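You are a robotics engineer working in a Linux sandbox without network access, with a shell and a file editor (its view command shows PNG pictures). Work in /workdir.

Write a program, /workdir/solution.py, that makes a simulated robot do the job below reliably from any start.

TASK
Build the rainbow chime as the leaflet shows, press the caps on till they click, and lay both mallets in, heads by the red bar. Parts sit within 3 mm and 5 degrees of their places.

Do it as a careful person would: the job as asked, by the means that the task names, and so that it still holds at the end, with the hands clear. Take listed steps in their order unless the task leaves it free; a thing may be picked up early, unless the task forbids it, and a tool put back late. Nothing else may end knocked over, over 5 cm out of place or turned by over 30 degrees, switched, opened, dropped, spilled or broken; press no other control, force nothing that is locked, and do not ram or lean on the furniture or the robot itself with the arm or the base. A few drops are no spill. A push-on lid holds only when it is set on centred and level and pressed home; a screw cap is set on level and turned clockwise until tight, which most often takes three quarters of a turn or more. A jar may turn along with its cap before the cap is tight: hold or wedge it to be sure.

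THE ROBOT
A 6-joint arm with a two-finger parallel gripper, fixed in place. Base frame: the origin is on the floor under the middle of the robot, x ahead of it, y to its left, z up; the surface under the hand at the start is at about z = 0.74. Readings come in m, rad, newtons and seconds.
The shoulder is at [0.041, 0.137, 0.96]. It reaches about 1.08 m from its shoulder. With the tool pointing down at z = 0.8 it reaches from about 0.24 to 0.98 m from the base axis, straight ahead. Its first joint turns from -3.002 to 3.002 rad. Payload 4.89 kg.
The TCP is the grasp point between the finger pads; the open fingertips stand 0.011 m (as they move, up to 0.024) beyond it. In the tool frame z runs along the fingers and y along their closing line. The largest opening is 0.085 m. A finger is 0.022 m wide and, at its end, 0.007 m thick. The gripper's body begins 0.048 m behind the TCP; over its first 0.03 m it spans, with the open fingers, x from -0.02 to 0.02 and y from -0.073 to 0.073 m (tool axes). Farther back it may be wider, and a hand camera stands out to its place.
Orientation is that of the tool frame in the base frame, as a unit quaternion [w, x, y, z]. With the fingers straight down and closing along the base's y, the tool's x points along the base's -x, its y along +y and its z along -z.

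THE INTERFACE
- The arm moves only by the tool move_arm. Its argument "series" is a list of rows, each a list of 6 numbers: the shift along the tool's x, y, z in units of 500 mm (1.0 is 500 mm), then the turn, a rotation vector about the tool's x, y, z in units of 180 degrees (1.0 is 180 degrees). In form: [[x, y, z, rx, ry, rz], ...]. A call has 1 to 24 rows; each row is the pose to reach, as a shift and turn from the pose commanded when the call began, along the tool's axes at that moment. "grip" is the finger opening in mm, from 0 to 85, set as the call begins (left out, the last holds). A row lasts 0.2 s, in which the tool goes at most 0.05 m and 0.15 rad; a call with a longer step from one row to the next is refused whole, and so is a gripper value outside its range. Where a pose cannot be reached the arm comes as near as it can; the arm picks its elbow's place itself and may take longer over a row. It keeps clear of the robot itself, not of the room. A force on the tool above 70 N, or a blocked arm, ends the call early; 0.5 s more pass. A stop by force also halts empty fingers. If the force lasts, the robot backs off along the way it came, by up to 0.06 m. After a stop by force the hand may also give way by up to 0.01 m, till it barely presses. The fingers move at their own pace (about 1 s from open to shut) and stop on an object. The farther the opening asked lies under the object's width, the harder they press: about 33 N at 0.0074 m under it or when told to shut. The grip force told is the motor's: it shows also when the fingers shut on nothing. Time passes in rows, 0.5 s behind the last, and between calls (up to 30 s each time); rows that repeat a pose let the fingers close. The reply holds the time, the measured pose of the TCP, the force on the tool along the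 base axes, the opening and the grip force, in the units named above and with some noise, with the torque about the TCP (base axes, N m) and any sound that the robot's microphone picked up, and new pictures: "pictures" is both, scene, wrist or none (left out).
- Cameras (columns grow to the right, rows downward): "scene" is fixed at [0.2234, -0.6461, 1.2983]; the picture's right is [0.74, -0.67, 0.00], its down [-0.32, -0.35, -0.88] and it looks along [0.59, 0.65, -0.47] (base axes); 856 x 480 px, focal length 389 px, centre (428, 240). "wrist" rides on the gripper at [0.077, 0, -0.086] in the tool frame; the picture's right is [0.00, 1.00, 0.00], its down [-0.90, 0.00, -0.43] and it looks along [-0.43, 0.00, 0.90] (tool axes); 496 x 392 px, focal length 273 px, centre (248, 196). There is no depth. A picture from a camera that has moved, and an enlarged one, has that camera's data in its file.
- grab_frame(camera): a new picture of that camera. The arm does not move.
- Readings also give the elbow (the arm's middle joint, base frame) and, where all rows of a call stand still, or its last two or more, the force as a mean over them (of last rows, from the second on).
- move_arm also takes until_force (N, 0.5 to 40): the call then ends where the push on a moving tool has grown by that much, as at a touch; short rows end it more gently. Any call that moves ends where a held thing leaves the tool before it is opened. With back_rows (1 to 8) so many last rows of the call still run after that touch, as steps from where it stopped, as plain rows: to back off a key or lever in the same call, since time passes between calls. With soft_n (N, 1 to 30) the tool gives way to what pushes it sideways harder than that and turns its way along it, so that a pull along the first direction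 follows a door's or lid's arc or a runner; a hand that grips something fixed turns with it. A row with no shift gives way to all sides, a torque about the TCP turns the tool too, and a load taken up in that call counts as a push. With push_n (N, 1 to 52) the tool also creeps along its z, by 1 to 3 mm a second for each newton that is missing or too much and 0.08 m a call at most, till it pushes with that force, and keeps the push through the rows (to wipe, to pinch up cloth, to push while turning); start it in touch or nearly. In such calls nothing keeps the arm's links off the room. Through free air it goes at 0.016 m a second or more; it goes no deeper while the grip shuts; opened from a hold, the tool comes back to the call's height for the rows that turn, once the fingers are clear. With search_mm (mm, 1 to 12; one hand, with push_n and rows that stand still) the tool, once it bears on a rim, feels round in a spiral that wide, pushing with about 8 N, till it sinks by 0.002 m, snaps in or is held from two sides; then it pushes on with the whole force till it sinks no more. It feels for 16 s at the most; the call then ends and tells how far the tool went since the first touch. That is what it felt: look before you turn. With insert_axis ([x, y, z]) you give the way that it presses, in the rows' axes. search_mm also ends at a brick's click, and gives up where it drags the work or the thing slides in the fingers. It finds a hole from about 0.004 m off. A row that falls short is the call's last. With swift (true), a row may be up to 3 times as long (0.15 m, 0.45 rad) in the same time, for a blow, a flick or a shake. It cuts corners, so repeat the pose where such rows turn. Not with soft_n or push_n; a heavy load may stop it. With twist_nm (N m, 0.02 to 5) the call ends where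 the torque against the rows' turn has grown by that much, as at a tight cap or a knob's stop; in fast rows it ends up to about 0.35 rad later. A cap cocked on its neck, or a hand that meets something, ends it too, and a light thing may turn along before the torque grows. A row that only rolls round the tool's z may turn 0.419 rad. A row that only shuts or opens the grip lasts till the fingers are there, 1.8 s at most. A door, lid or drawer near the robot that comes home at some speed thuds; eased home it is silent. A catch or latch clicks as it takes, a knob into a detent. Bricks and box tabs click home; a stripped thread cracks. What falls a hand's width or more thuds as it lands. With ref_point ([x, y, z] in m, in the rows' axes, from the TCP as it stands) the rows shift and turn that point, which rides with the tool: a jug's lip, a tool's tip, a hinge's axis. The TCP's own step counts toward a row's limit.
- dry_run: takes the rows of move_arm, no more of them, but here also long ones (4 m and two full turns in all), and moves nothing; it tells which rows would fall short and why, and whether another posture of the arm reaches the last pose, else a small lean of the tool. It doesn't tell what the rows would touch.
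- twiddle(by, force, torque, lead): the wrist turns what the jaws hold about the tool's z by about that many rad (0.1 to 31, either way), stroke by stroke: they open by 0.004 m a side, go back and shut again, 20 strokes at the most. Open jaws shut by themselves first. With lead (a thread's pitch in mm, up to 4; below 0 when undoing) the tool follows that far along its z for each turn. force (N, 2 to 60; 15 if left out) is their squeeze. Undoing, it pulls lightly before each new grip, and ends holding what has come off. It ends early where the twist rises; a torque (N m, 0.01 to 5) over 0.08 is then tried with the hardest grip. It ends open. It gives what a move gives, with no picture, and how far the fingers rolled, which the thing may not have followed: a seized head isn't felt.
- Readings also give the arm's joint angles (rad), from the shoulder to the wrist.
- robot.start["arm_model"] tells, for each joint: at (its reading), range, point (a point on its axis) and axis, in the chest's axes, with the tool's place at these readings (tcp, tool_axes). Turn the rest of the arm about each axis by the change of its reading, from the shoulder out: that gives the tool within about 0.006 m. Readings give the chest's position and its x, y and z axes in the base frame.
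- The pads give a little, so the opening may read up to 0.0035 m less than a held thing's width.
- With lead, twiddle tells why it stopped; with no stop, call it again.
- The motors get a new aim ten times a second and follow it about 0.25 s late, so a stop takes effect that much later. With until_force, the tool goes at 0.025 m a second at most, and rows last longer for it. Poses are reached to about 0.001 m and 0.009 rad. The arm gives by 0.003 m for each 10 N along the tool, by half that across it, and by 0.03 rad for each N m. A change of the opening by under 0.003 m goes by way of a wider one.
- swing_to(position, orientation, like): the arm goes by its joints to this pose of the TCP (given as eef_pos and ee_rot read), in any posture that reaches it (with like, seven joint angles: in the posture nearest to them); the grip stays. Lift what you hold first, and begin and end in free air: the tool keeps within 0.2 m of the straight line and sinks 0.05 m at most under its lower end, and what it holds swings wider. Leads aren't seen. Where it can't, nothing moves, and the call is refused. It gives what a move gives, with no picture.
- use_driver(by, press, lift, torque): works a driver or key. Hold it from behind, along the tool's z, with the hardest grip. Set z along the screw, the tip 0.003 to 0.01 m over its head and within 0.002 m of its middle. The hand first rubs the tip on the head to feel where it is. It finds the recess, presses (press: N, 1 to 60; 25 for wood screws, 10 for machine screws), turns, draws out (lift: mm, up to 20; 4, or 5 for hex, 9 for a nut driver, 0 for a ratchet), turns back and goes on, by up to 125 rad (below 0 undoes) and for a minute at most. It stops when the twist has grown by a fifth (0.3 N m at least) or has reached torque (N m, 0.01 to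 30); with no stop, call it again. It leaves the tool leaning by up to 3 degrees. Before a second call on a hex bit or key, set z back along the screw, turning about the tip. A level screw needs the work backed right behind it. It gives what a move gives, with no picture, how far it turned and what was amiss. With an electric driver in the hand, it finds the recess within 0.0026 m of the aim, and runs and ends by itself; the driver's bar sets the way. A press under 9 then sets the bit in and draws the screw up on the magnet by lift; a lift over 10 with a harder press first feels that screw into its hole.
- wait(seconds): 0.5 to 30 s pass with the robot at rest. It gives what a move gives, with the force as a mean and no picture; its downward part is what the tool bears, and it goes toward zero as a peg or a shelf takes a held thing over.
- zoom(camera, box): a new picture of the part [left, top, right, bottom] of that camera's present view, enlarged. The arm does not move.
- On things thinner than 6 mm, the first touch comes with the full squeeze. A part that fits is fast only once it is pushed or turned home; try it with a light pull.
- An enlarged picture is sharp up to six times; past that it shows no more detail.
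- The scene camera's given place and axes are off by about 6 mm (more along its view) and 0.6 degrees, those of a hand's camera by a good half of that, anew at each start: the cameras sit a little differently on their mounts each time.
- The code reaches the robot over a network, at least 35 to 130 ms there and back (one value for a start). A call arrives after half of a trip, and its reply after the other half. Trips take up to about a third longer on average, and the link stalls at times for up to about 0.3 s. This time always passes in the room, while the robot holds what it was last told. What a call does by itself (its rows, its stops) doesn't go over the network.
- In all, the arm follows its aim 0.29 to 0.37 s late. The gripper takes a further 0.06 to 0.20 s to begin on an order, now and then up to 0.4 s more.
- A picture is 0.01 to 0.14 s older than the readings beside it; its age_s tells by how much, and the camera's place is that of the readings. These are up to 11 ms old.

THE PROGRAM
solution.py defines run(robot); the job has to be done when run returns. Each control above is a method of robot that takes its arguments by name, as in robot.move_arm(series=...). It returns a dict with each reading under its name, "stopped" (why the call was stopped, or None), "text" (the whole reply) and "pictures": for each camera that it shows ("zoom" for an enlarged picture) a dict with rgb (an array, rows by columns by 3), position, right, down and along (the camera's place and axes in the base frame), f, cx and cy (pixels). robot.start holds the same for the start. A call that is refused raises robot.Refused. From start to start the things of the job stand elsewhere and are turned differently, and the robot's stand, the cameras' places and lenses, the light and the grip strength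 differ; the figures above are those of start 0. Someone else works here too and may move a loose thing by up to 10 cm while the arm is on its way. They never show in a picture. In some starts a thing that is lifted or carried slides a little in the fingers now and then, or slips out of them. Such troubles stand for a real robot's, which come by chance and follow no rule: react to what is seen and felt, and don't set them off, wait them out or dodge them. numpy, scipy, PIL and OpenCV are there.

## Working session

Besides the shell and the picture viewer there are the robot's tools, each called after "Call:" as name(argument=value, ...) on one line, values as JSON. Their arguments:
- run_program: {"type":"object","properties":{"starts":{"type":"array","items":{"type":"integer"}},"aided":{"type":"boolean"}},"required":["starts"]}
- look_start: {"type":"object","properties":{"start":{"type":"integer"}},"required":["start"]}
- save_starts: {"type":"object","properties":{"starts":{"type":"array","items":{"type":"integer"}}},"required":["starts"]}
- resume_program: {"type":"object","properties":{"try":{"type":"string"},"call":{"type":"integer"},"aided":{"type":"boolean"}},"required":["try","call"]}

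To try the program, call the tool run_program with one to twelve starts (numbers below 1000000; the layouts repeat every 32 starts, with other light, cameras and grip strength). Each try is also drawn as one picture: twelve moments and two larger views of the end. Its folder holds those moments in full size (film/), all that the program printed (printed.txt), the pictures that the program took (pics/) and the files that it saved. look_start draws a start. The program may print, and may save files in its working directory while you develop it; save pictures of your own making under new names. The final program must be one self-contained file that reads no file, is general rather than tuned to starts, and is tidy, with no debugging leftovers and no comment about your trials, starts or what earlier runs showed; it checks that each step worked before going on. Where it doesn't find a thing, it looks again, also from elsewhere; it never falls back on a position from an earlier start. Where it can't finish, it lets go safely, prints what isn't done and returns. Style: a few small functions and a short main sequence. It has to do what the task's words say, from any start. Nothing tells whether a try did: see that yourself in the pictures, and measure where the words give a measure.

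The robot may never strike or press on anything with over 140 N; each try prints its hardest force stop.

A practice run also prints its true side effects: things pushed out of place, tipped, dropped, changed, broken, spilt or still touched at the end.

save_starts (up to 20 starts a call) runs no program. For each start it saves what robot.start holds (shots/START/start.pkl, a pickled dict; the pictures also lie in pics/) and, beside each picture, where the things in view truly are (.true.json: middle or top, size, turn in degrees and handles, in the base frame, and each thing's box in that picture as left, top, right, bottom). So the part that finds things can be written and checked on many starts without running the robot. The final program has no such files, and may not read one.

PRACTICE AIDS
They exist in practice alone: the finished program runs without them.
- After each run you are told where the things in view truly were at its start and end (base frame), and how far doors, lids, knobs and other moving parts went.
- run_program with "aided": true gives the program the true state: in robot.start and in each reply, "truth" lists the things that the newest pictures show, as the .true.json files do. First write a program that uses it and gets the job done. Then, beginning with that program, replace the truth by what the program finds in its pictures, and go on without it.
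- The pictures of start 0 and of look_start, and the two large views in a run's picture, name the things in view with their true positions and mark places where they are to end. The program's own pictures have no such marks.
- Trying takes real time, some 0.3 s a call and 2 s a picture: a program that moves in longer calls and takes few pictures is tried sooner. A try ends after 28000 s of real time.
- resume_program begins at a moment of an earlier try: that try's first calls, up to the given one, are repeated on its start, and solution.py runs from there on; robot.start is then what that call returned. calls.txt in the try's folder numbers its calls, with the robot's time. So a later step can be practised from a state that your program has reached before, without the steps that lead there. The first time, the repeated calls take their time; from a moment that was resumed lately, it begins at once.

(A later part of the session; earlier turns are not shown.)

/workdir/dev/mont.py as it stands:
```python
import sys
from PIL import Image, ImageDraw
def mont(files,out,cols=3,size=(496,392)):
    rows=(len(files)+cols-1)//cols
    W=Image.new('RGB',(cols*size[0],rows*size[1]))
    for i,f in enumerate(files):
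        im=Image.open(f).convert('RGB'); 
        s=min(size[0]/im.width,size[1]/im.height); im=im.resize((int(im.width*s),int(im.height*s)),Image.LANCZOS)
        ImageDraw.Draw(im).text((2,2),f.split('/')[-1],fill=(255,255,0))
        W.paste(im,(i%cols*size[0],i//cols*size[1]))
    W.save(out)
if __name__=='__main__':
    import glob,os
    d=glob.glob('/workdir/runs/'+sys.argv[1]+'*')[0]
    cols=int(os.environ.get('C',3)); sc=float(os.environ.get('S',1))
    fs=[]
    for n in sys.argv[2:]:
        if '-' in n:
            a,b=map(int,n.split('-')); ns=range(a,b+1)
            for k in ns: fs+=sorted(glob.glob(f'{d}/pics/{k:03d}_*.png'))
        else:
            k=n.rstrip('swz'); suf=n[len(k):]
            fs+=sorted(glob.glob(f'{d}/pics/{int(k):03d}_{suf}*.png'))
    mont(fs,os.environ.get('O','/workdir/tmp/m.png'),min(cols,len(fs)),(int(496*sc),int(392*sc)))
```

```bash
cd /workdir; cat dev/cal2.py; cat runs/007_start0/printed.txt | head -150
```

```text
import pickle,numpy as np,cv2,sys
from scipy.spatial.transform import Rotation as Ro
from scipy.optimize import least_squares
from scipy.ndimage import map_coordinates
np.set_printoptions(precision=4,suppress=True,linewidth=200)
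L=pickle.load(open('runs/003_start0/log.pkl','rb'))
pics=[r['pictures']['wrist'] for r in L if 'wrist' in r['pictures'] and r['tag'] in('cal','again','close','slot')]
def cam(w,x):
    Rc=np.array([w['right'],w['down'],w['along']]).T; Rc=Ro.from_matrix(Rc).as_matrix()
    return Rc@Ro.from_rotvec(x[3:6]).as_matrix(), np.array(w['position'])+Rc@x[:3]
def proj(w,x,P):
    R,p=cam(w,x); d=(P-p)@R; n=d[...,:2]/d[...,2:]
    r2=(n**2).sum(-1,keepdims=True)
    return n*(1+x[7]*r2)*w['f']*(1+x[6])+[w['cx']-.5,w['cy']-.5]
def samp(w,uv):
    return np.stack([map_coordinates(w['rgb'][...,c].astype(float),[uv[...,1],uv[...,0]],order=1,mode='nearest') for c in range(3)],-1)
def dots(b):
    c,s=np.cos(b[3]),np.sin(b[3]); k=np.arange(-3,4)*b[4]
    return np.stack([b[0]+c*k,b[1]+s*k,np.full(7,b[2])],1)
x=np.zeros(8)
# initial from picture 016
w=[r['pictures']['wrist'] for r in L if r['tag']=='close'][0]
def back(w,x,uv,z):
    R,p=cam(w,x); d=R@np.array([(uv[0]+.5-w['cx'])/w['f'],(uv[1]+.5-w['cy'])/w['f'],1]); return p+d*(z-p[2])/d[2]
for z in (.755,.758,.76):
    a,b_=back(w,x,(430,189),z),back(w,x,(49,189),z); print(z,a,b_,np.linalg.norm(a-b_))
a,b_=back(w,x,(430,189),.758),back(w,x,(49,189),.758)
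b=np.r_[(a+b_)/2,np.arctan2(*(b_-a)[1::-1]),np.linalg.norm(a-b_)/6]
def fit(w,x,P,R0=0.0075,reach=0.005):
    P=P.copy()
    for it in range(3):
        th=np.linspace(0,2*np.pi,40,endpoint=False); u=np.stack([np.cos(th),np.sin(th),0*th],1)
        rr=np.linspace(R0-reach,R0+reach,81)
        uv=proj(w,x,P+u[:,None]*rr[None,:,None])
        if uv.min()<0 or uv[...,0].max()>495 or uv[...,1].max()>391: return None
        c=samp(w,uv); c=c-c.mean(-1,keepdims=True)*.7
        from scipy.ndimage import gaussian_filter1d as g
        gr=np.linalg.norm(g(c,3,axis=1,order=1),axis=-1)
        k=gr[:,1:-1].argmax(1)+1; i=np.arange(40)
        off=.5*(gr[i,k-1]-gr[i,k+1])/(gr[i,k-1]-2*gr[i,k]+gr[i,k+1]-1e-12)
        r=rr[k]+np.clip(off,-1,1)*(rr[1]-rr[0])
        s=least_squares(lambda q:(u[:,:2]@q[:2]+q[2]-r)*1e3,[0,0,R0],loss='cauchy',f_scale=.15)
        P[:2]+=s.x[:2]; reach=0.0025
    return P,s.x[2],np.median(abs(s.fun))
for rnd in range(3):
    obs=[]
    for i,w in enumerate(pics):
        for k,P in enumerate(dots(b)):
            f=fit(w,x,P)
            if f and f[2]<.35 and abs(f[1]-.0075)<.001: obs.append((i,k,proj(w,x,f[0]),f[1],f[2]))
    print(len(obs),np.median([o[3] for o in obs]),np.median([o[4] for o in obs]))
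    for free in ([0,1,2,3,4,5,8,9,10,11,12],list(range(13))):
        def res(q):
            z=np.r_[np.zeros(8),b]; z[free]=q; D=dots(z[8:])
            return np.concatenate([proj(pics[i],z[:8],D[k])-uv for i,k,uv,_,_ in obs])
        s=least_squares(res,np.r_[x,b][free],loss='soft_l1',f_scale=.3,x_scale=1e-3)
        z=np.r_[np.zeros(8),b]; z[free]=s.x
        print(z[:3]*1e3,z[3:6]*1e3,z[6:8],z[8:11],np.degrees(z[11]),z[12]*1e3,'rms px',np.sqrt(np.mean(s.fun**2)))
    x=z[:8];b=z[8:]
r=s.fun.reshape(-1,2)
for i in range(len(pics)):
    m=[j for j,o in enumerate(obs) if o[0]==i]
    print(i,len(m),r[m].mean(0),r[m].std(0))
pickle.dump((x,b),open('tmp/cal0.pkl','wb'))
go         t 2.7 uvz [ 337.2 -149.5  139.9] cmd err [ 3.   1.3 -1. ] F [0.1, 0.5, -0.3] M [-0.02, 0.02, 0.03] w 0.0162 0.0 None 
go         t 4.0 uvz [ 338.3 -154.1   15.2] cmd err [-1.7  0.8 -0.7] F [0.5, -0.4, -0.1] M [0.0, 0.0, 0.02] w 0.0162 0.1 None 
down       t 10.5 uvz [ 338.6 -152.3    5.2] cmd err [0.  0.3 1.3] F [-0.3, -0.3, 2.1] M [-0.01, -0.03, -0.01] w 0.0163 0.1 None 
down       t 11.7 uvz [ 338.7 -152.3    5.2] cmd err [0.  0.2 5.3] F [0.6, 0.2, 0.1] M [-0.01, -0.04, 0.02] w 0.0163 0.0 stopped in row 3: the force on the tool changed by as much as was asked; the commanded pose now lies on the row's line, as far along as the tool got {'stopped in row 3': "the force on the tool changed by as much as was asked; the commanded pose now lies on the row's line, as far along as the tool got"}
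go         t 13.0 uvz [ 338.  -152.6  105.7] cmd err [-0.2  0.7  0.5] F [0.0, 0.3, -0.3] M [0.0, 0.0, 0.02] w 0.016 0.1 None 
go         t 14.6 uvz [ 337.9 -152.5  105.7] cmd err [-0.1  0.8  0.5] F [-0.4, -0.2, -0.3] M [0.02, 0.01, 0.0] w 0.04 0.1 None {'mean force': [0.04, 0.05, -0.23]}
go         t 15.7 uvz [ 338.3 -153.4   15.8] cmd err [-1.   0.7 -0.1] F [-0.5, -0.9, -0.8] M [0.02, 0.03, 0.0] w 0.04 0.1 None 
down       t 22.2 uvz [ 339.8 -152.1    3.8] cmd err [ 0.1 -0.9 -0.1] F [0.6, -0.2, 0.4] M [0.0, 0.01, 0.02] w 0.04 0.1 None 
down       t 23.4 uvz [ 339.2 -151.7    3.3] cmd err [ 0.5 -0.4  3.4] F [0.1, 0.5, -0.3] M [-0.02, 0.0, 0.01] w 0.04 0.0 stopped in row 3: the force on the tool changed by as much as was asked; the commanded pose now lies on the row's line, as far along as the tool got {'stopped in row 3': "the force on the tool changed by as much as was asked; the commanded pose now lies on the row's line, as far along as the tool got"}
go         t 24.7 uvz [ 339.  -151.7  104.4] cmd err [0.1 0.2 1.1] F [-0.8, 1.1, 0.6] M [-0.01, -0.01, 0.01] w 0.0401 0.1 None 
go         t 26.4 uvz [228.5 -44.7 111.6] cmd err [1.4 2.2 0.7] F [0.3, 0.1, -0.1] M [-0.03, 0.02, -0.03] w 0.0304 0.1 None 
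go         t 27.5 uvz [228.9 -45.7  38.7] cmd err [0.3 1.9 1.7] F [0.1, 0.2, -0.2] M [-0.01, 0.02, 0.0] w 0.0302 0.1 None 
go         t 29.4 uvz [229.9 -46.1  17.3] cmd err [-0.2  1.   0.3] F [0.4, 0.8, -0.1] M [0.0, -0.01, 0.0] w 0.0302 0.0 None 
shut       t 30.8 uvz [229.9 -46.1  17.3] cmd err [-0.2  1.   0.3] F [0.4, -0.2, -0.3] M [0.0, 0.01, -0.02] w 0.0159 32.6 None {'mean force': [-0.11, 0.01, 0.05]}
lift       t 32.4 uvz [231.5 -46.  103.8] cmd err [-0.3 -0.6  2.9] F [-0.5, -1.4, -0.6] M [-0.03, -0.03, 0.01] w 0.0159 32.3 None {'mean force': [-0.21, 0.16, 0.43]}
go         t 35.6 uvz [-0.6 32.1 99.2] cmd err [-1.4  0.8 -0.8] F [0.8, -0.5, -0.2] M [0.0, -0.01, -0.01] w 0.0159 32.6 None 
go         t 37.0 uvz [ 0.6 32.6 68.1] cmd err [-1.1 -0.4  1.1] F [0.0, -0.2, -0.3] M [-0.04, -0.03, 0.03] w 0.0159 33.1 None 
down       t 41.1 uvz [-0.1 33.2 59.4] cmd err [-0.4  0.2  0.4] F [0.2, -0.2, 0.4] M [-0.04, -0.02, -0.02] w 0.0159 32.6 None 
still      t 42.5 uvz [-0.1 33.2 59.5] cmd err [-0.4  0.2  0.5] F [0.4, 0.4, 0.4] M [0.02, -0.02, 0.01] w 0.0159 33.2 None {'mean force': [0.04, -0.32, -0.38]}
down       t 45.4 uvz [-0.7 33.7 39.5] cmd err [0.2 0.7 0.5] F [0.4, -0.4, 0.2] M [-0.07, -0.03, -0.02] w 0.0159 33.1 None 
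down       t 47.6 uvz [-0.2 33.2 39.6] cmd err [-0.4  0.3  8.6] F [0.1, 1.2, 0.7] M [-0.06, -0.02, -0.01] w 0.0159 33.0 stopped in row 8: the force on the tool changed by as much as was asked; the commanded pose now lies on the row's line, as far along as the tool got {'stopped in row 8': "the force on the tool changed by as much as was asked; the commanded pose now lies on the row's line, as far along as the tool got"}
still      t 48.9 uvz [-0.1 33.3 39.7] cmd err [ 0.1 -0.1  0.1] F [-0.6, 0.2, 0.0] M [-0.05, 0.0, 0.01] w 0.0159 33.1 None {'mean force': [-0.17, -0.22, 0.42]}
open       t 50.3 uvz [ 0.4 33.8 39.6] cmd err [ 0.5 -0.7  0. ] F [0.3, 0.3, -0.3] M [-0.02, 0.04, 0.02] w 0.0244 0.0 None {'mean force': [0.1, 0.25, -0.18]}
up         t 51.4 uvz [-0.7 34.5 89.2] cmd err [ 1.4  0.3 -0.4] F [0.2, -0.6, 0.5] M [-0.01, 0.02, 0.02] w 0.0244 0.1 None 
go         t 54.5 uvz [276.3 -44.  109.1] cmd err [-0.7  1.7 -1.8] F [0.4, -0.6, -0.3] M [0.02, -0.06, 0.0] w 0.0303 0.1 None 
go         t 55.7 uvz [276.6 -43.2  33.6] cmd err [ 0.   1.3 -3.4] F [0.7, 0.5, -1.2] M [0.03, -0.03, 0.0] w 0.0303 0.0 None 
go         t 57.6 uvz [276.9 -42.5  15.9] cmd err [ 0.7  0.8 -1.1] F [-0.3, 0.5, 0.7] M [0.0, 0.0, 0.02] w 0.0303 0.1 None 
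shut       t 59.2 uvz [277.  -42.6  15.9] cmd err [ 0.6  0.8 -1.1] F [0.4, 1.1, 0.5] M [0.0, 0.04, 0.02] w 0.0159 32.6 None {'mean force': [-0.05, -0.08, 0.18]}
lift       t 60.8 uvz [277.1 -41.8  99.4] cmd err [ 1.3  0.6 -1.5] F [-0.5, 0.1, -0.2] M [-0.01, 0.01, 0.07] w 0.0159 33.0 None {'mean force': [-0.78, 0.17, 0.55]}
go         t 64.0 uvz [ -0.4 -32.8  98.5] cmd err [ 0.9  0.3 -1.5] F [0.0, 0.7, -0.3] M [-0.01, -0.03, -0.02] w 0.0159 33.5 None 
go         t 65.5 uvz [ -0.1 -32.6  59.1] cmd err [ 1.  -0.1  0.1] F [-0.5, 0.1, 0.5] M [-0.03, 0.03, 0.03] w 0.0159 33.2 None 
down       t 68.3 uvz [ -0.6 -33.3  53.7] cmd err [0.4 0.5 2.7] F [-1.2, -0.6, -0.6] M [0.02, 0.04, 0.03] w 0.0159 32.9 stopped in row 11: the force on the tool changed by as much as was asked; the commanded pose now lies on the row's line, as far along as the tool got {'stopped in row 11': "the force on the tool changed by as much as was asked; the commanded pose now lies on the row's line, as far along as the tool got"}
still      t 69.6 uvz [ -0.6 -33.2  53.7] cmd err [0.1 0.  0. ] F [0.1, 0.0, 0.3] M [0.0, 0.02, 0.02] w 0.0159 33.2 None {'mean force': [0.01, 0.12, -0.26]}
down       t 71.7 uvz [  0.3 -33.5  41.5] cmd err [-0.3 -0.8 -0.2] F [-0.4, 0.2, 0.6] M [-0.01, 0.02, -0.02] w 0.0159 32.6 None 
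down       t 75.7 uvz [  0.  -33.3  37.8] cmd err [-0.1 -0.6  4.1] F [1.6, 0.0, 0.7] M [0.03, -0.02, 0.07] w 0.0159 33.1 stopped in row 17: the force on the tool changed by as much as was asked; the commanded pose now lies on the row's line, as far along as the tool got {'stopped in row 17': "the force on the tool changed by as much as was asked; the commanded pose now lies on the row's line, as far along as the tool got"}
still      t 77.0 uvz [  0.1 -33.3  37.8] cmd err [ 0.  -0.1  0. ] F [-1.2, 0.0, -0.4] M [-0.01, -0.05, 0.03] w 0.0159 33.1 None {'mean force': [0.17, 0.07, 0.3]}
open       t 78.2 uvz [  0.1 -33.3  37.8] cmd err [ 0.  -0.1  0. ] F [0.6, -0.2, -0.5] M [-0.01, 0.01, -0.02] w 0.0245 0.1 None {'mean force': [0.35, 0.17, -0.02]}
up         t 79.3 uvz [  0.7 -32.9  88.2] cmd err [ 0.3 -0.7  0.4] F [0.4, 0.8, 0.2] M [0.01, -0.03, -0.02] w 0.0245 0.1 None 
go         t 82.4 uvz [-269.6 -184.2  110.4] cmd err [ 1.9  1.8 -0.5] F [-1.1, -0.6, 0.6] M [0.04, 0.02, -0.01] w 0.0365 0.0 None 
go         t 84.4 uvz [-270.4 -185.    35.5] cmd err [1.2 2.7 1.5] F [0.2, -0.5, -0.4] M [-0.04, 0.02, 0.01] w 0.0365 0.0 None 
go         t 86.1 uvz [-268.  -185.5   14.2] cmd err [0.4 0.4 0.2] F [0.8, -0.1, 0.3] M [-0.05, 0.02, 0.0] w 0.0365 0.1 None 
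shut       t 87.7 uvz [-268.  -185.5   14.3] cmd err [0.4 0.4 0.3] F [0.1, -0.1, 0.2] M [0.01, 0.01, -0.04] w 0.0246 33.0 None {'mean force': [0.13, -0.15, 0.28]}
lift       t 89.3 uvz [-267.8 -186.8   99.7] cmd err [-0.9  0.4 -1.2] F [0.6, -0.7, -0.2] M [0.01, -0.03, 0.02] w 0.0246 32.9 None {'mean force': [-0.04, -0.02, -0.17]}
go         t 92.1 uvz [-86.1  -1.1  99.8] cmd err [-0.7  2.3 -0.2] F [0.2, 0.0, -0.1] M [0.01, -0.05, -0.03] w 0.0246 33.1 None 
go         t 93.5 uvz [-85.   -1.2  63.6] cmd err [-1.   1.2 -0.4] F [0.5, 0.2, -0.9] M [0.01, -0.03, 0.01] w 0.0246 33.3 None 
down       t 97.6 uvz [-84.6  -0.5  56.9] cmd err [-0.4  0.7  0.9] F [1.6, -0.2, -0.1] M [0.0, 0.0, 0.01] w 0.0246 33.0 None 
still      t 99.0 uvz [-84.6  -0.5  56.8] cmd err [-0.4  0.7  0.8] F [0.8, -0.5, -0.4] M [0.01, 0.0, -0.03] w 0.0246 32.6 None {'mean force': [0.54, -0.36, -0.38]}
down       t 103.1 uvz [-84.5  -0.7  48.1] cmd err [-0.6  0.6  0.1] F [0.7, 0.2, 0.3] M [-0.01, 0.01, 0.01] w 0.0246 32.4 None 
down       t 106.7 uvz [-84.6  -0.5  44.6] cmd err [-0.4  0.7  4.6] F [1.4, -0.4, 1.7] M [0.01, 0.02, 0.02] w 0.0246 32.6 stopped in row 15: the force on the tool changed by as much as was asked; the commanded pose now lies on the row's line, as far along as the tool got {'stopped in row 15': "the force on the tool changed by as much as was asked; the commanded pose now lies on the row's line, as far along as the tool got"}
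still      t 108.0 uvz [-84.   -0.9  44.6] cmd err [-0.4 -0.5  0. ] F [0.4, 1.1, 0.1] M [0.04, 0.03, -0.04] w 0.0246 32.8 None {'mean force': [0.67, 0.28, -0.01]}
open       t 109.8 uvz [-84.   -0.8  44.6] cmd err [-0.3 -0.5  0. ] F [0.3, 0.7, 0.6] M [-0.01, -0.01, 0.02] w 0.0325 0.0 None {'mean force': [0.07, -0.07, -0.22]}
up         t 111.0 uvz [-84.1  -0.8  94.7] cmd err [-0.3 -0.4  0.1] F [-0.7, 0.3, 0.2] M [0.01, 0.0, -0.02] w 0.0325 0.0 None 
go         t 113.7 uvz [-278.6 -138.1  110.7] cmd err [-1.2  1.5 -0.2] F [-0.3, -0.3, -0.5] M [0.0, -0.05, 0.0] w 0.0363 0.2 None 
go         t 114.9 uvz [-276.6 -136.4   31.6] cmd err [ 0.2 -0.7 -2.4] F [-0.1, -0.1, 0.6] M [0.02, -0.01, -0.03] w 0.0363 0.0 None 
go         t 116.6 uvz [-277.1 -136.5   13.8] cmd err [ 0.2 -0.2 -0.2] F [-0.1, 0.2, -0.1] M [-0.01, 0.03, -0.04] w 0.0363 0.0 None 
shut       t 117.9 uvz [-277.1 -136.6   13.9] cmd err [ 0.1 -0.2 -0.1] F [-0.7, 0.0, 1.0] M [0.03, 0.04, 0.02] w 0.0252 32.6 None {'mean force': [-0.02, 0.04, 0.29]}
lift       t 119.6 uvz [-278.1 -135.9  100.8] cmd err [ 0.9  0.7 -0.1] F [-0.7, 0.7, -1.2] M [-0.01, -0.02, 0.0] w 0.0252 32.4 None {'mean force': [-0.51, -0.23, -0.05]}
go         t 122.4 uvz [ 1.9 -2.  98.2] cmd err [-2.2 -1.6 -1.8] F [0.2, -0.1, -1.2] M [0.05, 0.01, 0.02] w 0.0252 33.5 None 
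go         t 123.8 uvz [ 1.1  0.1 62.4] cmd err [-0.1 -1.1 -1.6] F [1.1, -0.4, -0.7] M [-0.03, -0.03, 0.0] w 0.0252 32.2 None 
down       t 127.9 uvz [ 0.3  0.5 55.4] cmd err [ 0.4 -0.4 -0.6] F [-0.4, 0.3, -0.9] M [0.01, 0.0, 0.01] w 0.0252 32.9 None 
still      t 129.3 uvz [ 0.3  0.5 55.6] cmd err [ 0.4 -0.4 -0.4] F [0.1, -0.4, -1.4] M [0.0, 0.01, -0.02] w 0.0252 32.8 None {'mean force': [0.08, 0.19, -0.62]}
down       t 133.4 uvz [ 0.3 -0.6 47.6] cmd err [-0.6 -0.2 -0.4] F [0.1, 0.5, -0.7] M [0.0, 0.0, -0.01] w 0.0252 32.9 None 
down       t 136.8 uvz [ 0.2 -0.5 43.8] cmd err [-0.5 -0.1  3.8] F [1.0, -0.4, 0.5] M [0.03, 0.03, 0.0] w 0.0252 33.5 stopped in row 14: the force on the tool changed by as much as was asked; the commanded pose now lies on the row's line, as far along as the tool got {'stopped in row 14': "the force on the tool changed by as much as was asked; the commanded pose now lies on the row's line, as far along as the tool got"}
still      t 138.2 uvz [ 0.2 -0.6 43.9] cmd err [-0.1  0.   0.1] F [-0.9, -0.8, 1.4] M [0.0, 0.04, 0.0] w 0.0252 33.1 None {'mean force': [0.29, 0.09, 0.58]}
open       t 139.9 uvz [ 0.2 -0.6 43.9] cmd err [-0.1  0.   0.1] F [-0.4, 0.1, 0.6] M [0.03, 0.02, -0.01] w 0.0323 0.1 None {'mean force': [0.04, -0.01, 0.0]}
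up         t 141.1 uvz [ 0.8 -0.1 94.8] cmd err [ 0.3 -0.7  1. ] F [0.8, -0.3, -0.2] M [0.02, -0.03, 0.02] w 0.0323 0.0 None 
go         t 144.0 uvz [472.2 115.1 111.4] cmd err [0.3 2.2 0.5] F [0.7, -0.8, -0.3] M [0.0, 0.03, -0.01] w 0.0304 0.1 None 
go         t 145.2 uvz [470.3 114.5  28.7] cmd err [0.  4.2 0.2] F [0.7, 0.0, 0.6] M [0.0, -0.01, -0.02] w 0.0304 0.2 None 
go         t 147.1 uvz [474.1 116.1   8. ] cmd err [ 1.   0.2 -0.5] F [-0.5, 0.3, 0.5] M [-0.03, -0.01, -0.02] w 0.0304 0.1 None 
shut       t 148.7 uvz [474.2 116.1   8. ] cmd err [ 1.   0.1 -0.5] F [-0.1, -0.8, 0.3] M [-0.02, 0.0, 0.02] w 0.015 32.7 None {'mean force': [0.18, -0.22, 0.07]}
lift       t 150.3 uvz [470.3 115.3 100.5] cmd err [ 0.8  4.1 -0.4] F [0.7, -0.7, 0.4] M [-0.01, 0.0, 0.05] w 0.015 32.8 None {'mean force': [-0.55, 0.38, 0.67]}
go         t 153.5 uvz [  0.   34.5 101.2] cmd err [ 0.8 -0.1  1.2] F [-0.3, 1.1, 0.9] M [0.0, -0.03, 0.0] w 0.015 32.9 None 
go         t 154.8 uvz [-0.7 35.2 68.4] cmd err [ 1.6  0.5 -0.1] F [-0.1, 0.1, -0.1] M [-0.04, 0.03, 0.05] w 0.015 32.5 None 
down       t 159.0 uvz [-0.  34.5 60.3] cmd err [ 0.9 -0.1 -0.2] F [0.6, 0.4, 0.2] M [0.03, -0.01, -0.01] w 0.015 32.6 None 
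still      t 160.3 uvz [-0.  34.5 60.4] cmd err [ 0.9 -0.1 -0.1] F [-0.6, 0.4, -1.1] M [0.02, 0.04, 0.01] w 0.015 32.3 None {'mean force': [-0.38, 0.12, -0.16]}
down       t 162.5 uvz [ 0.5 33.9 58.2] cmd err [ 0.2 -0.5  0.7] F [1.2, 2.4, 2.3] M [0.06, -0.04, 0.02] w 0.015 32.9 None 
still      t 163.8 uvz [ 0.5 33.9 58.2] cmd err [ 0.2 -0.5  0.7] F [0.4, 1.5, 2.1] M [0.03, -0.03, 0.01] w 0.015 32.5 None {'mean force': [1.36, 2.17, 2.06]}
down       t 165.9 uvz [-0.  34.5 58.1] cmd err [ 0.9 -0.1  3.6] F [-1.4, 0.2, 5.7] M [-0.02, 0.04, 0.04] w 0.015 32.7 None 
still      t 167.3 uvz [-0.2 34.6 58.1] cmd err [1.  0.1 3.6] F [-1.6, -0.3, 6.4] M [0.0, 0.04, 0.0] w 0.015 32.7 None {'mean force': [-1.25, -0.26, 6.5]}
down       t 168.9 uvz [ 0.2 34.  57.2] cmd err [ 0.3 -0.2  5.7] F [0.6, 1.7, 0.8] M [0.03, -0.01, -0.03] w 0.015 32.7 stopped in row 5: the force on the tool changed by as much as was asked; the commanded pose now lies on the row's line, as far along as the tool got {'heard': 'snap', 'stopped in row 5': "the force on the tool changed by as much as was asked; the commanded pose now lies on the row's line, as far along as the tool got"}
still      t 170.3 uvz [ 0.1 34.  57.2] cmd err [0.  0.1 0. ] F [0.2, 1.0, 0.6] M [-0.02, -0.02, -0.01] w 0.015 32.5 None {'mean force': [0.48, 0.26, 0.24]}
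open       t 171.7 uvz [ 0.1 34.  57.2] cmd err [0.  0.1 0. ] F [0.4, 0.4, 0.4] M [0.02, 0.02, 0.03] w 0.0236 0.0 None {'mean force': [-0.16, 0.16, 0.29]}
up         t 172.9 uvz [ -0.8  33.  109.7] cmd err [-0.8  1.1  2.5] F [0.1, 1.0, -0.6] M [0.02, 0.03, -0.07] w 0.0236 0.1 None 
go         t 175.0 uvz [299.3 127.1 111.5] cmd err [-0.8 -1.5  0.6] F [0.1, 0.1, -0.2] M [0.03, -0.04, -0.03] w 0.0295 0.0 None 
go         t 176.2 uvz [297.1 128.1  29.5] cmd err [0.5 0.5 1. ] F [0.4, 0.0, -0.3] M [0.02, 0.02, 0.02] w 0.0295 0.1 None 
go         t 178.1 uvz [297.4 128.6   9.7] cmd err [0.9 0.1 1.2] F [0.2, -0.1, 0.7] M [0.02, 0.03, 0.01] w 0.0295 0.0 None 
shut       t 179.4 uvz [297.4 128.6   9.8] cmd err [0.9 0.1 1.3] F [-0.5, 0.2, -0.5] M [-0.02, 0.0, -0.01] w 0.0149 33.5 None {'mean force': [-0.04, 0.0, 0.03]}
lift       t 181.1 uvz [294.4 129.6 102.2] cmd err [2.3 3.  1.3] F [0.7, 0.6, 0.3] M [0.01, 0.01, -0.03] w 0.0149 32.5 None {'mean force': [-0.43, -0.06, 0.56]}
go         t 183.7 uvz [-82.   35.  102.9] cmd err [-2.5 -1.7  2.9] F [-0.6, -0.6, -1.0] M [-0.03, -0.03, 0.01] w 0.0149 33.0 None 
go         t 185.0 uvz [-80.9  36.5  70.3] cmd err [-1.2 -3.   1.8] F [0.6, 0.9, -0.2] M [-0.01, -0.02, -0.02] w 0.0149 32.5 None 
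down       t 189.2 uvz [-84.2  37.3  61.6] cmd err [0.1 0.1 1.1] F [0.6, -0.5, -0.3] M [0.01, -0.04, 0.06] w 0.0149 32.6 None 
still      t 190.5 uvz [-84.2  37.3  61.7] cmd err [0.1 0.1 1.2] F [0.7, -0.1, 0.7] M [-0.02, -0.03, -0.03] w 0.0149 33.2 None {'mean force': [0.21, -0.55, -0.03]}
down       t 192.7 uvz [-83.8  37.6  60.1] cmd err [ 0.3 -0.3  2.6] F [0.0, 1.1, 2.9] M [-0.04, 0.0, 0.03] w 0.0149 32.1 None 
still      t 194.0 uvz [-83.7  37.6  60.1] cmd err [ 0.3 -0.4  2.6] F [0.3, 0.5, 3.0] M [0.0, 0.02, -0.01] w 0.0149 32.6 None {'mean force': [0.37, 0.56, 2.65]}
down       t 196.1 uvz [-83.9  37.5  58.8] cmd err [ 0.2 -0.2  4.3] F [0.1, 1.1, 7.9] M [0.03, 0.03, 0.02] w 0.0149 33.0 None {'heard': 'snap'}
still      t 197.5 uvz [-83.9  37.6  58.8] cmd err [ 0.3 -0.2  4.3] F [-0.8, 0.5, 7.3] M [0.02, 0.02, 0.01] w 0.0149 33.1 None {'mean force': [-0.31, 0.77, 8.08]}
down       t 199.6 uvz [-84.   37.5  58.7] cmd err [ 0.3 -0.1  7.2] F [-3.0, -0.3, 11.7] M [0.0, 0.08, -0.01] w 0.0149 33.2 None 
still      t 200.9 uvz [-84.   37.5  58.7] cmd err [ 0.3 -0.1  7.2] F [-3.2, -0.9, 13.3] M [-0.01, 0.07, -0.02] w 0.0149 32.9 None {'mean force': [-2.93, -0.2, 13.58]}
open       t 202.6 uvz [-84.   37.5  58.6] cmd err [ 0.3 -0.1  7.1] F [-0.4, -0.6, 0.0] M [0.02, -0.02, 0.01] w 0.0237 0.0 None {'mean force': [0.39, 0.25, 0.2]}
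up         t 203.8 uvz [-84.   36.5 102.4] cmd err [-0.7  0.1  0.9] F [0.6, 0.2, 0.6] M [0.0, 0.0, -0.02] w 0.0237 0.1 None 
go         t 207.8 uvz [ 470.1 -102.2  115.1] cmd err [1.3 1.5 4.2] F [0.1, -0.1, -0.2] M [0.01, -0.01, 0.01] w 0.0296 0.2 None 
go         t 209.8 uvz [ 473.  -102.6   41.8] cmd err [ 0.5 -1.3  4.3] F [0.3, -0.3, 0.8] M [0.03, -0.05, 0.03] w 0.0296 0.0 None 
go         t 211.8 uvz [ 471.6 -102.5   18.7] cmd err [0.8 0.1 1.2] F [0.2, 0.8, 0.3] M [0.01, 0.01, 0.03] w 0.0296 0.1 None 
shut       t 213.7 uvz [ 471.6 -102.5   18.7] cmd err [0.8 0.1 1.2] F [-0.3, 1.0, -1.0] M [-0.01, -0.02, 0.01] w 0.0138 32.5 None {'mean force': [-0.14, -0.15, 0.0]}
lift       t 215.4 uvz [ 473.8 -102.9  102.6] cmd err [ 0.1 -2.1  1.7] F [0.1, -0.3, -0.3] M [-0.02, 0.01, 0.03] w 0.0138 32.7 None {'mean force': [-0.27, 0.15, 0.35]}
go         t 218.9 uvz [  65.6 -114.2  101. ] cmd err [-0.2 -0.6  1. ] F [0.0, 0.2, -0.5] M [-0.02, 0.02, -0.01] w 0.0138 33.0 None 
go         t 221.5 uvz [  63.8 -114.4   40.3] cmd err [-0.1  1.2  1.8] F [0.0, 0.4, -0.7] M [0.02, 0.0, 0.04] w 0.0138 32.4 None 
down       t 224.8 uvz [  65.4 -113.8   35. ] cmd err [ 0.3 -0.5  2.5] F [1.4, -0.7, 2.4] M [0.02, 0.05, -0.02] w 0.0138 33.3 None 
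still      t 226.2 uvz [  65.4 -113.8   34.9] cmd err [ 0.3 -0.5  2.4] F [1.9, 0.1, 2.8] M [0.03, 0.03, 0.0] w 0.0138 32.3 None {'mean force': [1.37, 0.04, 1.95]}
down       t 228.7 uvz [  65.3 -113.4   30.8] cmd err [ 0.7 -0.4  2.3] F [1.3, -0.2, -0.6] M [-0.02, 0.0, 0.01] w 0.0138 33.0 None 
still      t 230.1 uvz [  65.3 -113.4   30.8] cmd err [ 0.7 -0.4  2.3] F [0.3, 0.3, -0.6] M [0.01, 0.03, -0.01] w 0.0138 33.1 None {'mean force': [0.64, 0.08, -0.01]}
down       t 232.6 uvz [  65.1 -113.5   28.4] cmd err [ 0.6 -0.2  3.9] F [1.5, -2.0, 7.2] M [-0.04, -0.09, 0.02] w 0.0138 32.3 None 
still      t 233.9 uvz [  65.1 -113.5   28.4] cmd err [ 0.6 -0.2  3.9] F [1.3, -2.2, 6.4] M [-0.06, -0.06, 0.03] w 0.0138 32.9 None {'mean force': [1.0, -1.73, 6.94]}
open       t 235.7 uvz [  65.  -113.5   28.5] cmd err [ 0.6 -0.1  4. ] F [1.2, -0.3, -0.6] M [0.01, 0.0, 0.01] w 0.024 0.0 None {'mean force': [0.2, -0.06, 0.07]}
up         t 236.8 uvz [  65.8 -113.8   76.1] cmd err [ 0.2 -0.9  1.6] F [0.2, 0.4, -0.1] M [-0.01, 0.0, 0.02] w 0.024 0.1 None 
go         t 239.8 uvz [403.1 186.  112.1] cmd err [ 1.7 -0.6  1.2] F [0.1, 0.1, 0.6] M [0.0, 0.01, 0.01] w 0.0301 0.1 None 
go         t 240.9 uvz [401.2 186.8  39.9] cmd err [2.8 1.1 2.4] F [-0.1, 0.3, 0.6] M [-0.03, 0.01, 0.03] w 0.0301 0.0 None 
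go         t 242.8 uvz [402.5 184.6  18.8] cmd err [0.4 0.2 1.3] F [-0.2, -0.6, 0.2] M [-0.01, -0.01, -0.02] w 0.0301 0.1 None 
shut       t 244.2 uvz [402.4 184.6  19.1] cmd err [0.4 0.3 1.6] F [-1.1, 0.2, 0.4] M [0.0, -0.01, 0.05] w 0.0141 33.1 None {'mean force': [0.02, -0.19, 0.33]}
lift       t 245.8 uvz [403.5 183.  103. ] cmd err [-1.3 -0.6  2.1] F [0.7, 0.5, -0.4] M [0.01, 0.01, -0.01] w 0.0141 32.5 None {'mean force': [-0.92, -0.06, 0.49]}
go         t 250.0 uvz [ -61.8 -113.   101.1] cmd err [ 0.6 -3.4  1.1] F [-0.9, 0.2, 0.3] M [-0.02, -0.03, 0.02] w 0.0141 32.5 None 
go         t 251.7 uvz [ -64.3 -112.2   40.2] cmd err [ 1.8 -1.   1.7] F [0.5, 0.5, 0.5] M [0.0, 0.01, -0.01] w 0.0141 32.8 None 
down       t 255.9 uvz [ -64.8 -113.7   33.8] cmd err [ 0.4 -0.3  1.3] F [1.8, -1.3, -0.9] M [-0.03, -0.06, 0.04] w 0.0141 32.5 None 
still      t 257.3 uvz [ -65.  -113.7   33.8] cmd err [ 0.4 -0.1  1.3] F [1.6, -1.1, -0.6] M [-0.02, -0.05, 0.02] w 0.0141 33.0 None {'mean force': [2.22, -0.93, -0.26]}
down       t 259.8 uvz [ -64.6 -113.7   30.3] cmd err [ 0.3 -0.5  1.8] F [3.9, -1.0, 1.4] M [-0.02, -0.08, 0.02] w 0.0141 32.3 None 
still      t 261.2 uvz [ -64.6 -113.7   30.1] cmd err [ 0.3 -0.5  1.6] F [4.1, -0.4, 0.9] M [-0.01, -0.06, 0.03] w 0.0141 32.9 None {'mean force': [3.2, -0.41, 1.01]}
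down       t 263.7 uvz [ -64.5 -113.8   28.9] cmd err [ 0.2 -0.6  4.4] F [3.1, 0.2, 6.6] M [-0.03, -0.12, 0.0] w 0.0141 32.8 None 
still      t 265.0 uvz [ -64.7 -113.7   28.9] cmd err [ 0.3 -0.4  4.4] F [1.9, -1.5, 6.6] M [-0.09, -0.11, 0.01] w 0.0141 33.1 None {'mean force': [1.88, -0.58, 6.51]}
open       t 266.8 uvz [ -64.7 -113.8   28.9] cmd err [ 0.2 -0.4  4.4] F [-0.2, -0.9, 0.0] M [0.02, 0.0, -0.01] w 0.0241 0.0 None {'mean force': [0.18, 0.04, 0.6]}
up         t 267.9 uvz [ -65.1 -113.1   76.4] cmd err [ 1.  -0.1  1.9] F [-0.1, -0.4, 0.7] M [-0.02, 0.01, 0.04] w 0.0241 0.0 None 
go         t 270.9 uvz [  18.1 -223.7  111.4] cmd err [-0.7  0.8  0.5] F [0.1, 0.4, -0.1] M [0.0, -0.01, 0.01] w 0.0241 0.1 None 
go         t 272.0 uvz [  17.  -221.5   43.4] cmd err [1.6 1.6 0.6] F [0.7, 0.2, 0.0] M [0.03, 0.02, 0.01] w 0.0241 0.0 None 
go         t 273.9 uvz [  18.  -222.1   25.2] cmd err [0.9 0.6 2.4] F [-0.4, -0.3, 0.4] M [-0.02, -0.01, 0.0] w 0.0241 0.1 None 
shut       t 275.5 uvz [  18.  -222.1   25.3] cmd err [0.9 0.6 2.5] F [-0.2, 0.0, -0.7] M [-0.01, 0.0, -0.02] w 0.0095 32.8 None {'mean force': [0.05, -0.1, 0.2]}
lift       t 277.1 uvz [  17.7 -223.4  101.4] cmd err [-0.4  1.1  0.5] F [0.3, -0.7, -1.2] M [0.03, -0.01, 0.0] w 0.0095 32.5 None {'mean force': [-0.44, -0.05, 0.17]}
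go         t 278.6 uvz [-29.6 -99.3  99.8] cmd err [-2.   2.4 -0.2] F [-0.4, 0.1, -0.4] M [0.02, 0.04, 0.01] w 0.0095 32.9 None 
go         t 280.1 uvz [-27.5 -97.3  46.9] cmd err [-0.3 -0.   0.4] F [-0.1, 0.1, 0.1] M [-0.01, 0.0, 0.01] w 0.0095 32.8 None 
down       t 283.1 uvz [-27.5 -97.5  38.8] cmd err [-0.5  0.1  2.3] F [0.4, 0.9, -0.4] M [0.05, -0.02, 0.03] w 0.0095 33.1 None 
down       t 284.9 uvz [-26.8 -96.5  35.1] cmd err [ 0.4 -0.8  6.6] F [0.8, 0.1, 1.1] M [0.01, 0.0, -0.02] w 0.0095 32.6 stopped in row 6: the force on the tool changed by as much as was asked; the commanded pose now lies on the row's line, as far along as the tool got {'stopped in row 6': "the force on the tool changed by as much as was asked; the commanded pose now lies on the row's line, as far along as the tool got"}
still      t 286.2 uvz [-26.7 -97.9  35.1] cmd err [-1.4  0.1  0. ] F [-1.6, -0.3, 0.5] M [-0.01, 0.01, 0.0] w 0.0095 32.7 None {'mean force': [0.1, -0.06, 0.13]}
open       t 288.0 uvz [-26.7 -97.9  35.2] cmd err [-1.4  0.1  0.1] F [0.6, -0.6, -0.2] M [-0.03, 0.04, -0.02] w 0.0198 0.2 None {'mean force': [0.16, 0.07, -0.27]}
up         t 289.2 uvz [-27.8 -96.   83.6] cmd err [ 0.6  1.  -1.5] F [-0.1, -0.7, -0.5] M [0.01, -0.01, -0.02] w 0.0198 0.0 None 
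go         t 290.7 uvz [  19.8 -260.2  110.4] cmd err [-1.1  1.3 -0.5] F [0.2, -0.5, -0.7] M [0.01, -0.02, 0.02] w 0.0235 0.1 None 
go         t 291.9 uvz [  20.8 -257.5   43.8] cmd err [ 1.5 -0.1  1. ] F [-0.1, 0.7, -0.3] M [0.01, 0.01, 0.01] w 0.0235 0.1 None 
go         t 293.8 uvz [  20.7 -259.    23.3] cmd err [-0.   0.2  0.5] F [-0.3, -0.6, 0.8] M [-0.02, 0.0, 0.02] w 0.0235 0.0 None 
shut       t 295.4 uvz [  20.7 -259.    23.3] cmd err [-0.   0.2  0.5] F [0.1, -0.6, -0.3] M [-0.02, 0.02, 0.0] w 0.0097 32.8 None {'mean force': [-0.15, 0.07, 0.15]}
lift       t 297.0 uvz [  20.1 -261.   102.1] cmd err [-1.9  1.1  1.2] F [0.5, -0.1, -0.4] M [-0.02, -0.03, -0.03] w 0.0097 32.3 None {'mean force': [-0.75, -0.07, 0.16]}
go         t 298.5 uvz [ -30.3 -133.8  100.4] cmd err [-2.3  3.2  0.4] F [0.2, 0.4, -0.4] M [-0.01, 0.05, -0.03] w 0.0097 32.8 None 
go         t 300.0 uvz [ -29.2 -131.8   48.5] cmd err [-0.5  1.8  2. ] F [-0.7, -0.3, 0.1] M [0.02, 0.0, -0.02] w 0.0097 33.0 None 
down       t 302.9 uvz [ -28.9 -131.    38.6] cmd err [0.2 1.4 2.1] F [0.0, -0.8, 0.5] M [0.02, -0.02, -0.01] w 0.0097 33.0 None 
```

```bash
cd /workdir; ls runs/007_start0/pics/*.png | xargs -n1 basename | tr '\n' ' '; python dev/mont.py 007 1-9
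```

```text
000_scene.png 000_wrist.png 018_wrist.png 019_wrist.png 020_wrist.png 021_zoom.png 022_wrist.png 024_zoom.png 026_wrist.png 029_wrist.png 033_wrist.png 034_wrist.png 035_scene.png 035_wrist.png 037_wrist.png 038_wrist.png 040_wrist.png 041_zoom.png 042_wrist.png 043_zoom.png 046_wrist.png 048_wrist.png 053_wrist.png 054_wrist.png 055_scene.png 055_wrist.png 057_wrist.png 059_wrist.png 060_wrist.png 061_zoom.png 062_wrist.png 063_zoom.png 066_wrist.png 069_wrist.png 073_wrist.png 074_wrist.png 076_scene.png 076_wrist.png 078_wrist.png 079_wrist.png 080_wrist.png 082_zoom.png 083_wrist.png 084_zoom.png 086_wrist.png 089_wrist.png 093_wrist.png 094_wrist.png 095_scene.png 095_wrist.png 097_wrist.png 098_wrist.png 099_wrist.png 101_zoom.png 102_wrist.png 103_zoom.png 105_wrist.png 108_wrist.png 116_zoom.png 117_wrist.png 118_scene.png 118_wrist.png 120_wrist.png 121_wrist.png 122_wrist.png 123_zoom.png 124_wrist.png 125_zoom.png 128_wrist.png 130_wrist.png 138_zoom.png 139_wrist.png 140_scene.png 140_wrist.png 142_wrist.png 143_wrist.png 144_wrist.png 145_zoom.png 146_wrist.png 148_zoom.png 150_wrist.png 152_wrist.png 158_wrist.png 159_scene.png 159_wrist.png 161_wrist.png 162_wrist.png 163_wrist.png 164_zoom.png 165_wrist.png 166_zoom.png 169_wrist.png 171_wrist.png 177_wrist.png 178_scene.png 178_wrist.png 180_wrist.png 181_wrist.png 182_wrist.png 183_zoom.png 184_wrist.png 185_zoom.png 187_wrist.png 191_wrist.png 192_wrist.png 193_scene.png 193_wrist.png 195_wrist.png 196_wrist.png 197_wrist.png 198_zoom.png 199_wrist.png 200_zoom.png 202_wrist.png 206_wrist.png 207_wrist.png 208_scene.png 208_wrist.png 209_scene.png 209_wrist.png Traceback (most recent call last):
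  File "/workdir/dev/mont.py", line 24, in <module>
    mont(fs,os.environ.get('O','/workdir/tmp/m.png'),min(cols,len(fs)),(int(496*sc),int(392*sc)))
    ~~~~^^^^^^^^^^^^^^^^^^^^^^^^^^^^^^^^^^^^^^^^^^^^^^^^^^^^^^^^^^^^^^^^^^^^^^^^^^^^^^^^^^^^^^^^^
  File "/workdir/dev/mont.py", line 4, in mont
    rows=(len(files)+cols-1)//cols
         ~~~~~~~~~~~~~~~~~~~^^~~~~
ZeroDivisionError: integer division or modulo by zero
```

View /workdir/tmp/m.png

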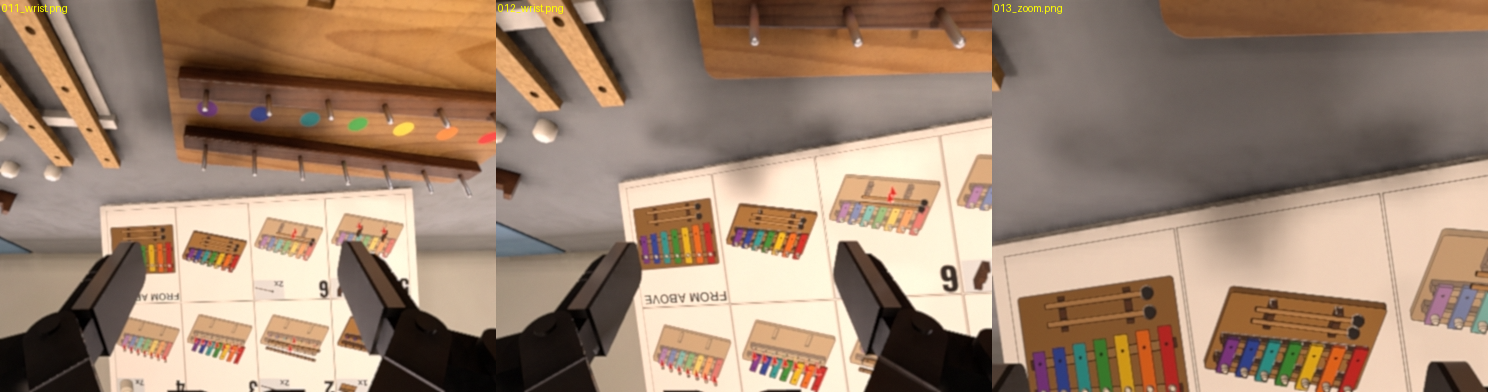

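```bash
cd /workdir; python dev/mont.py 007 18 19 20 22 24 26 29 33 35w; O=tmp/m2.png python dev/mont.py 007 57 60 62 63 66 69 73 74 76w
```

```text
(no output)
```

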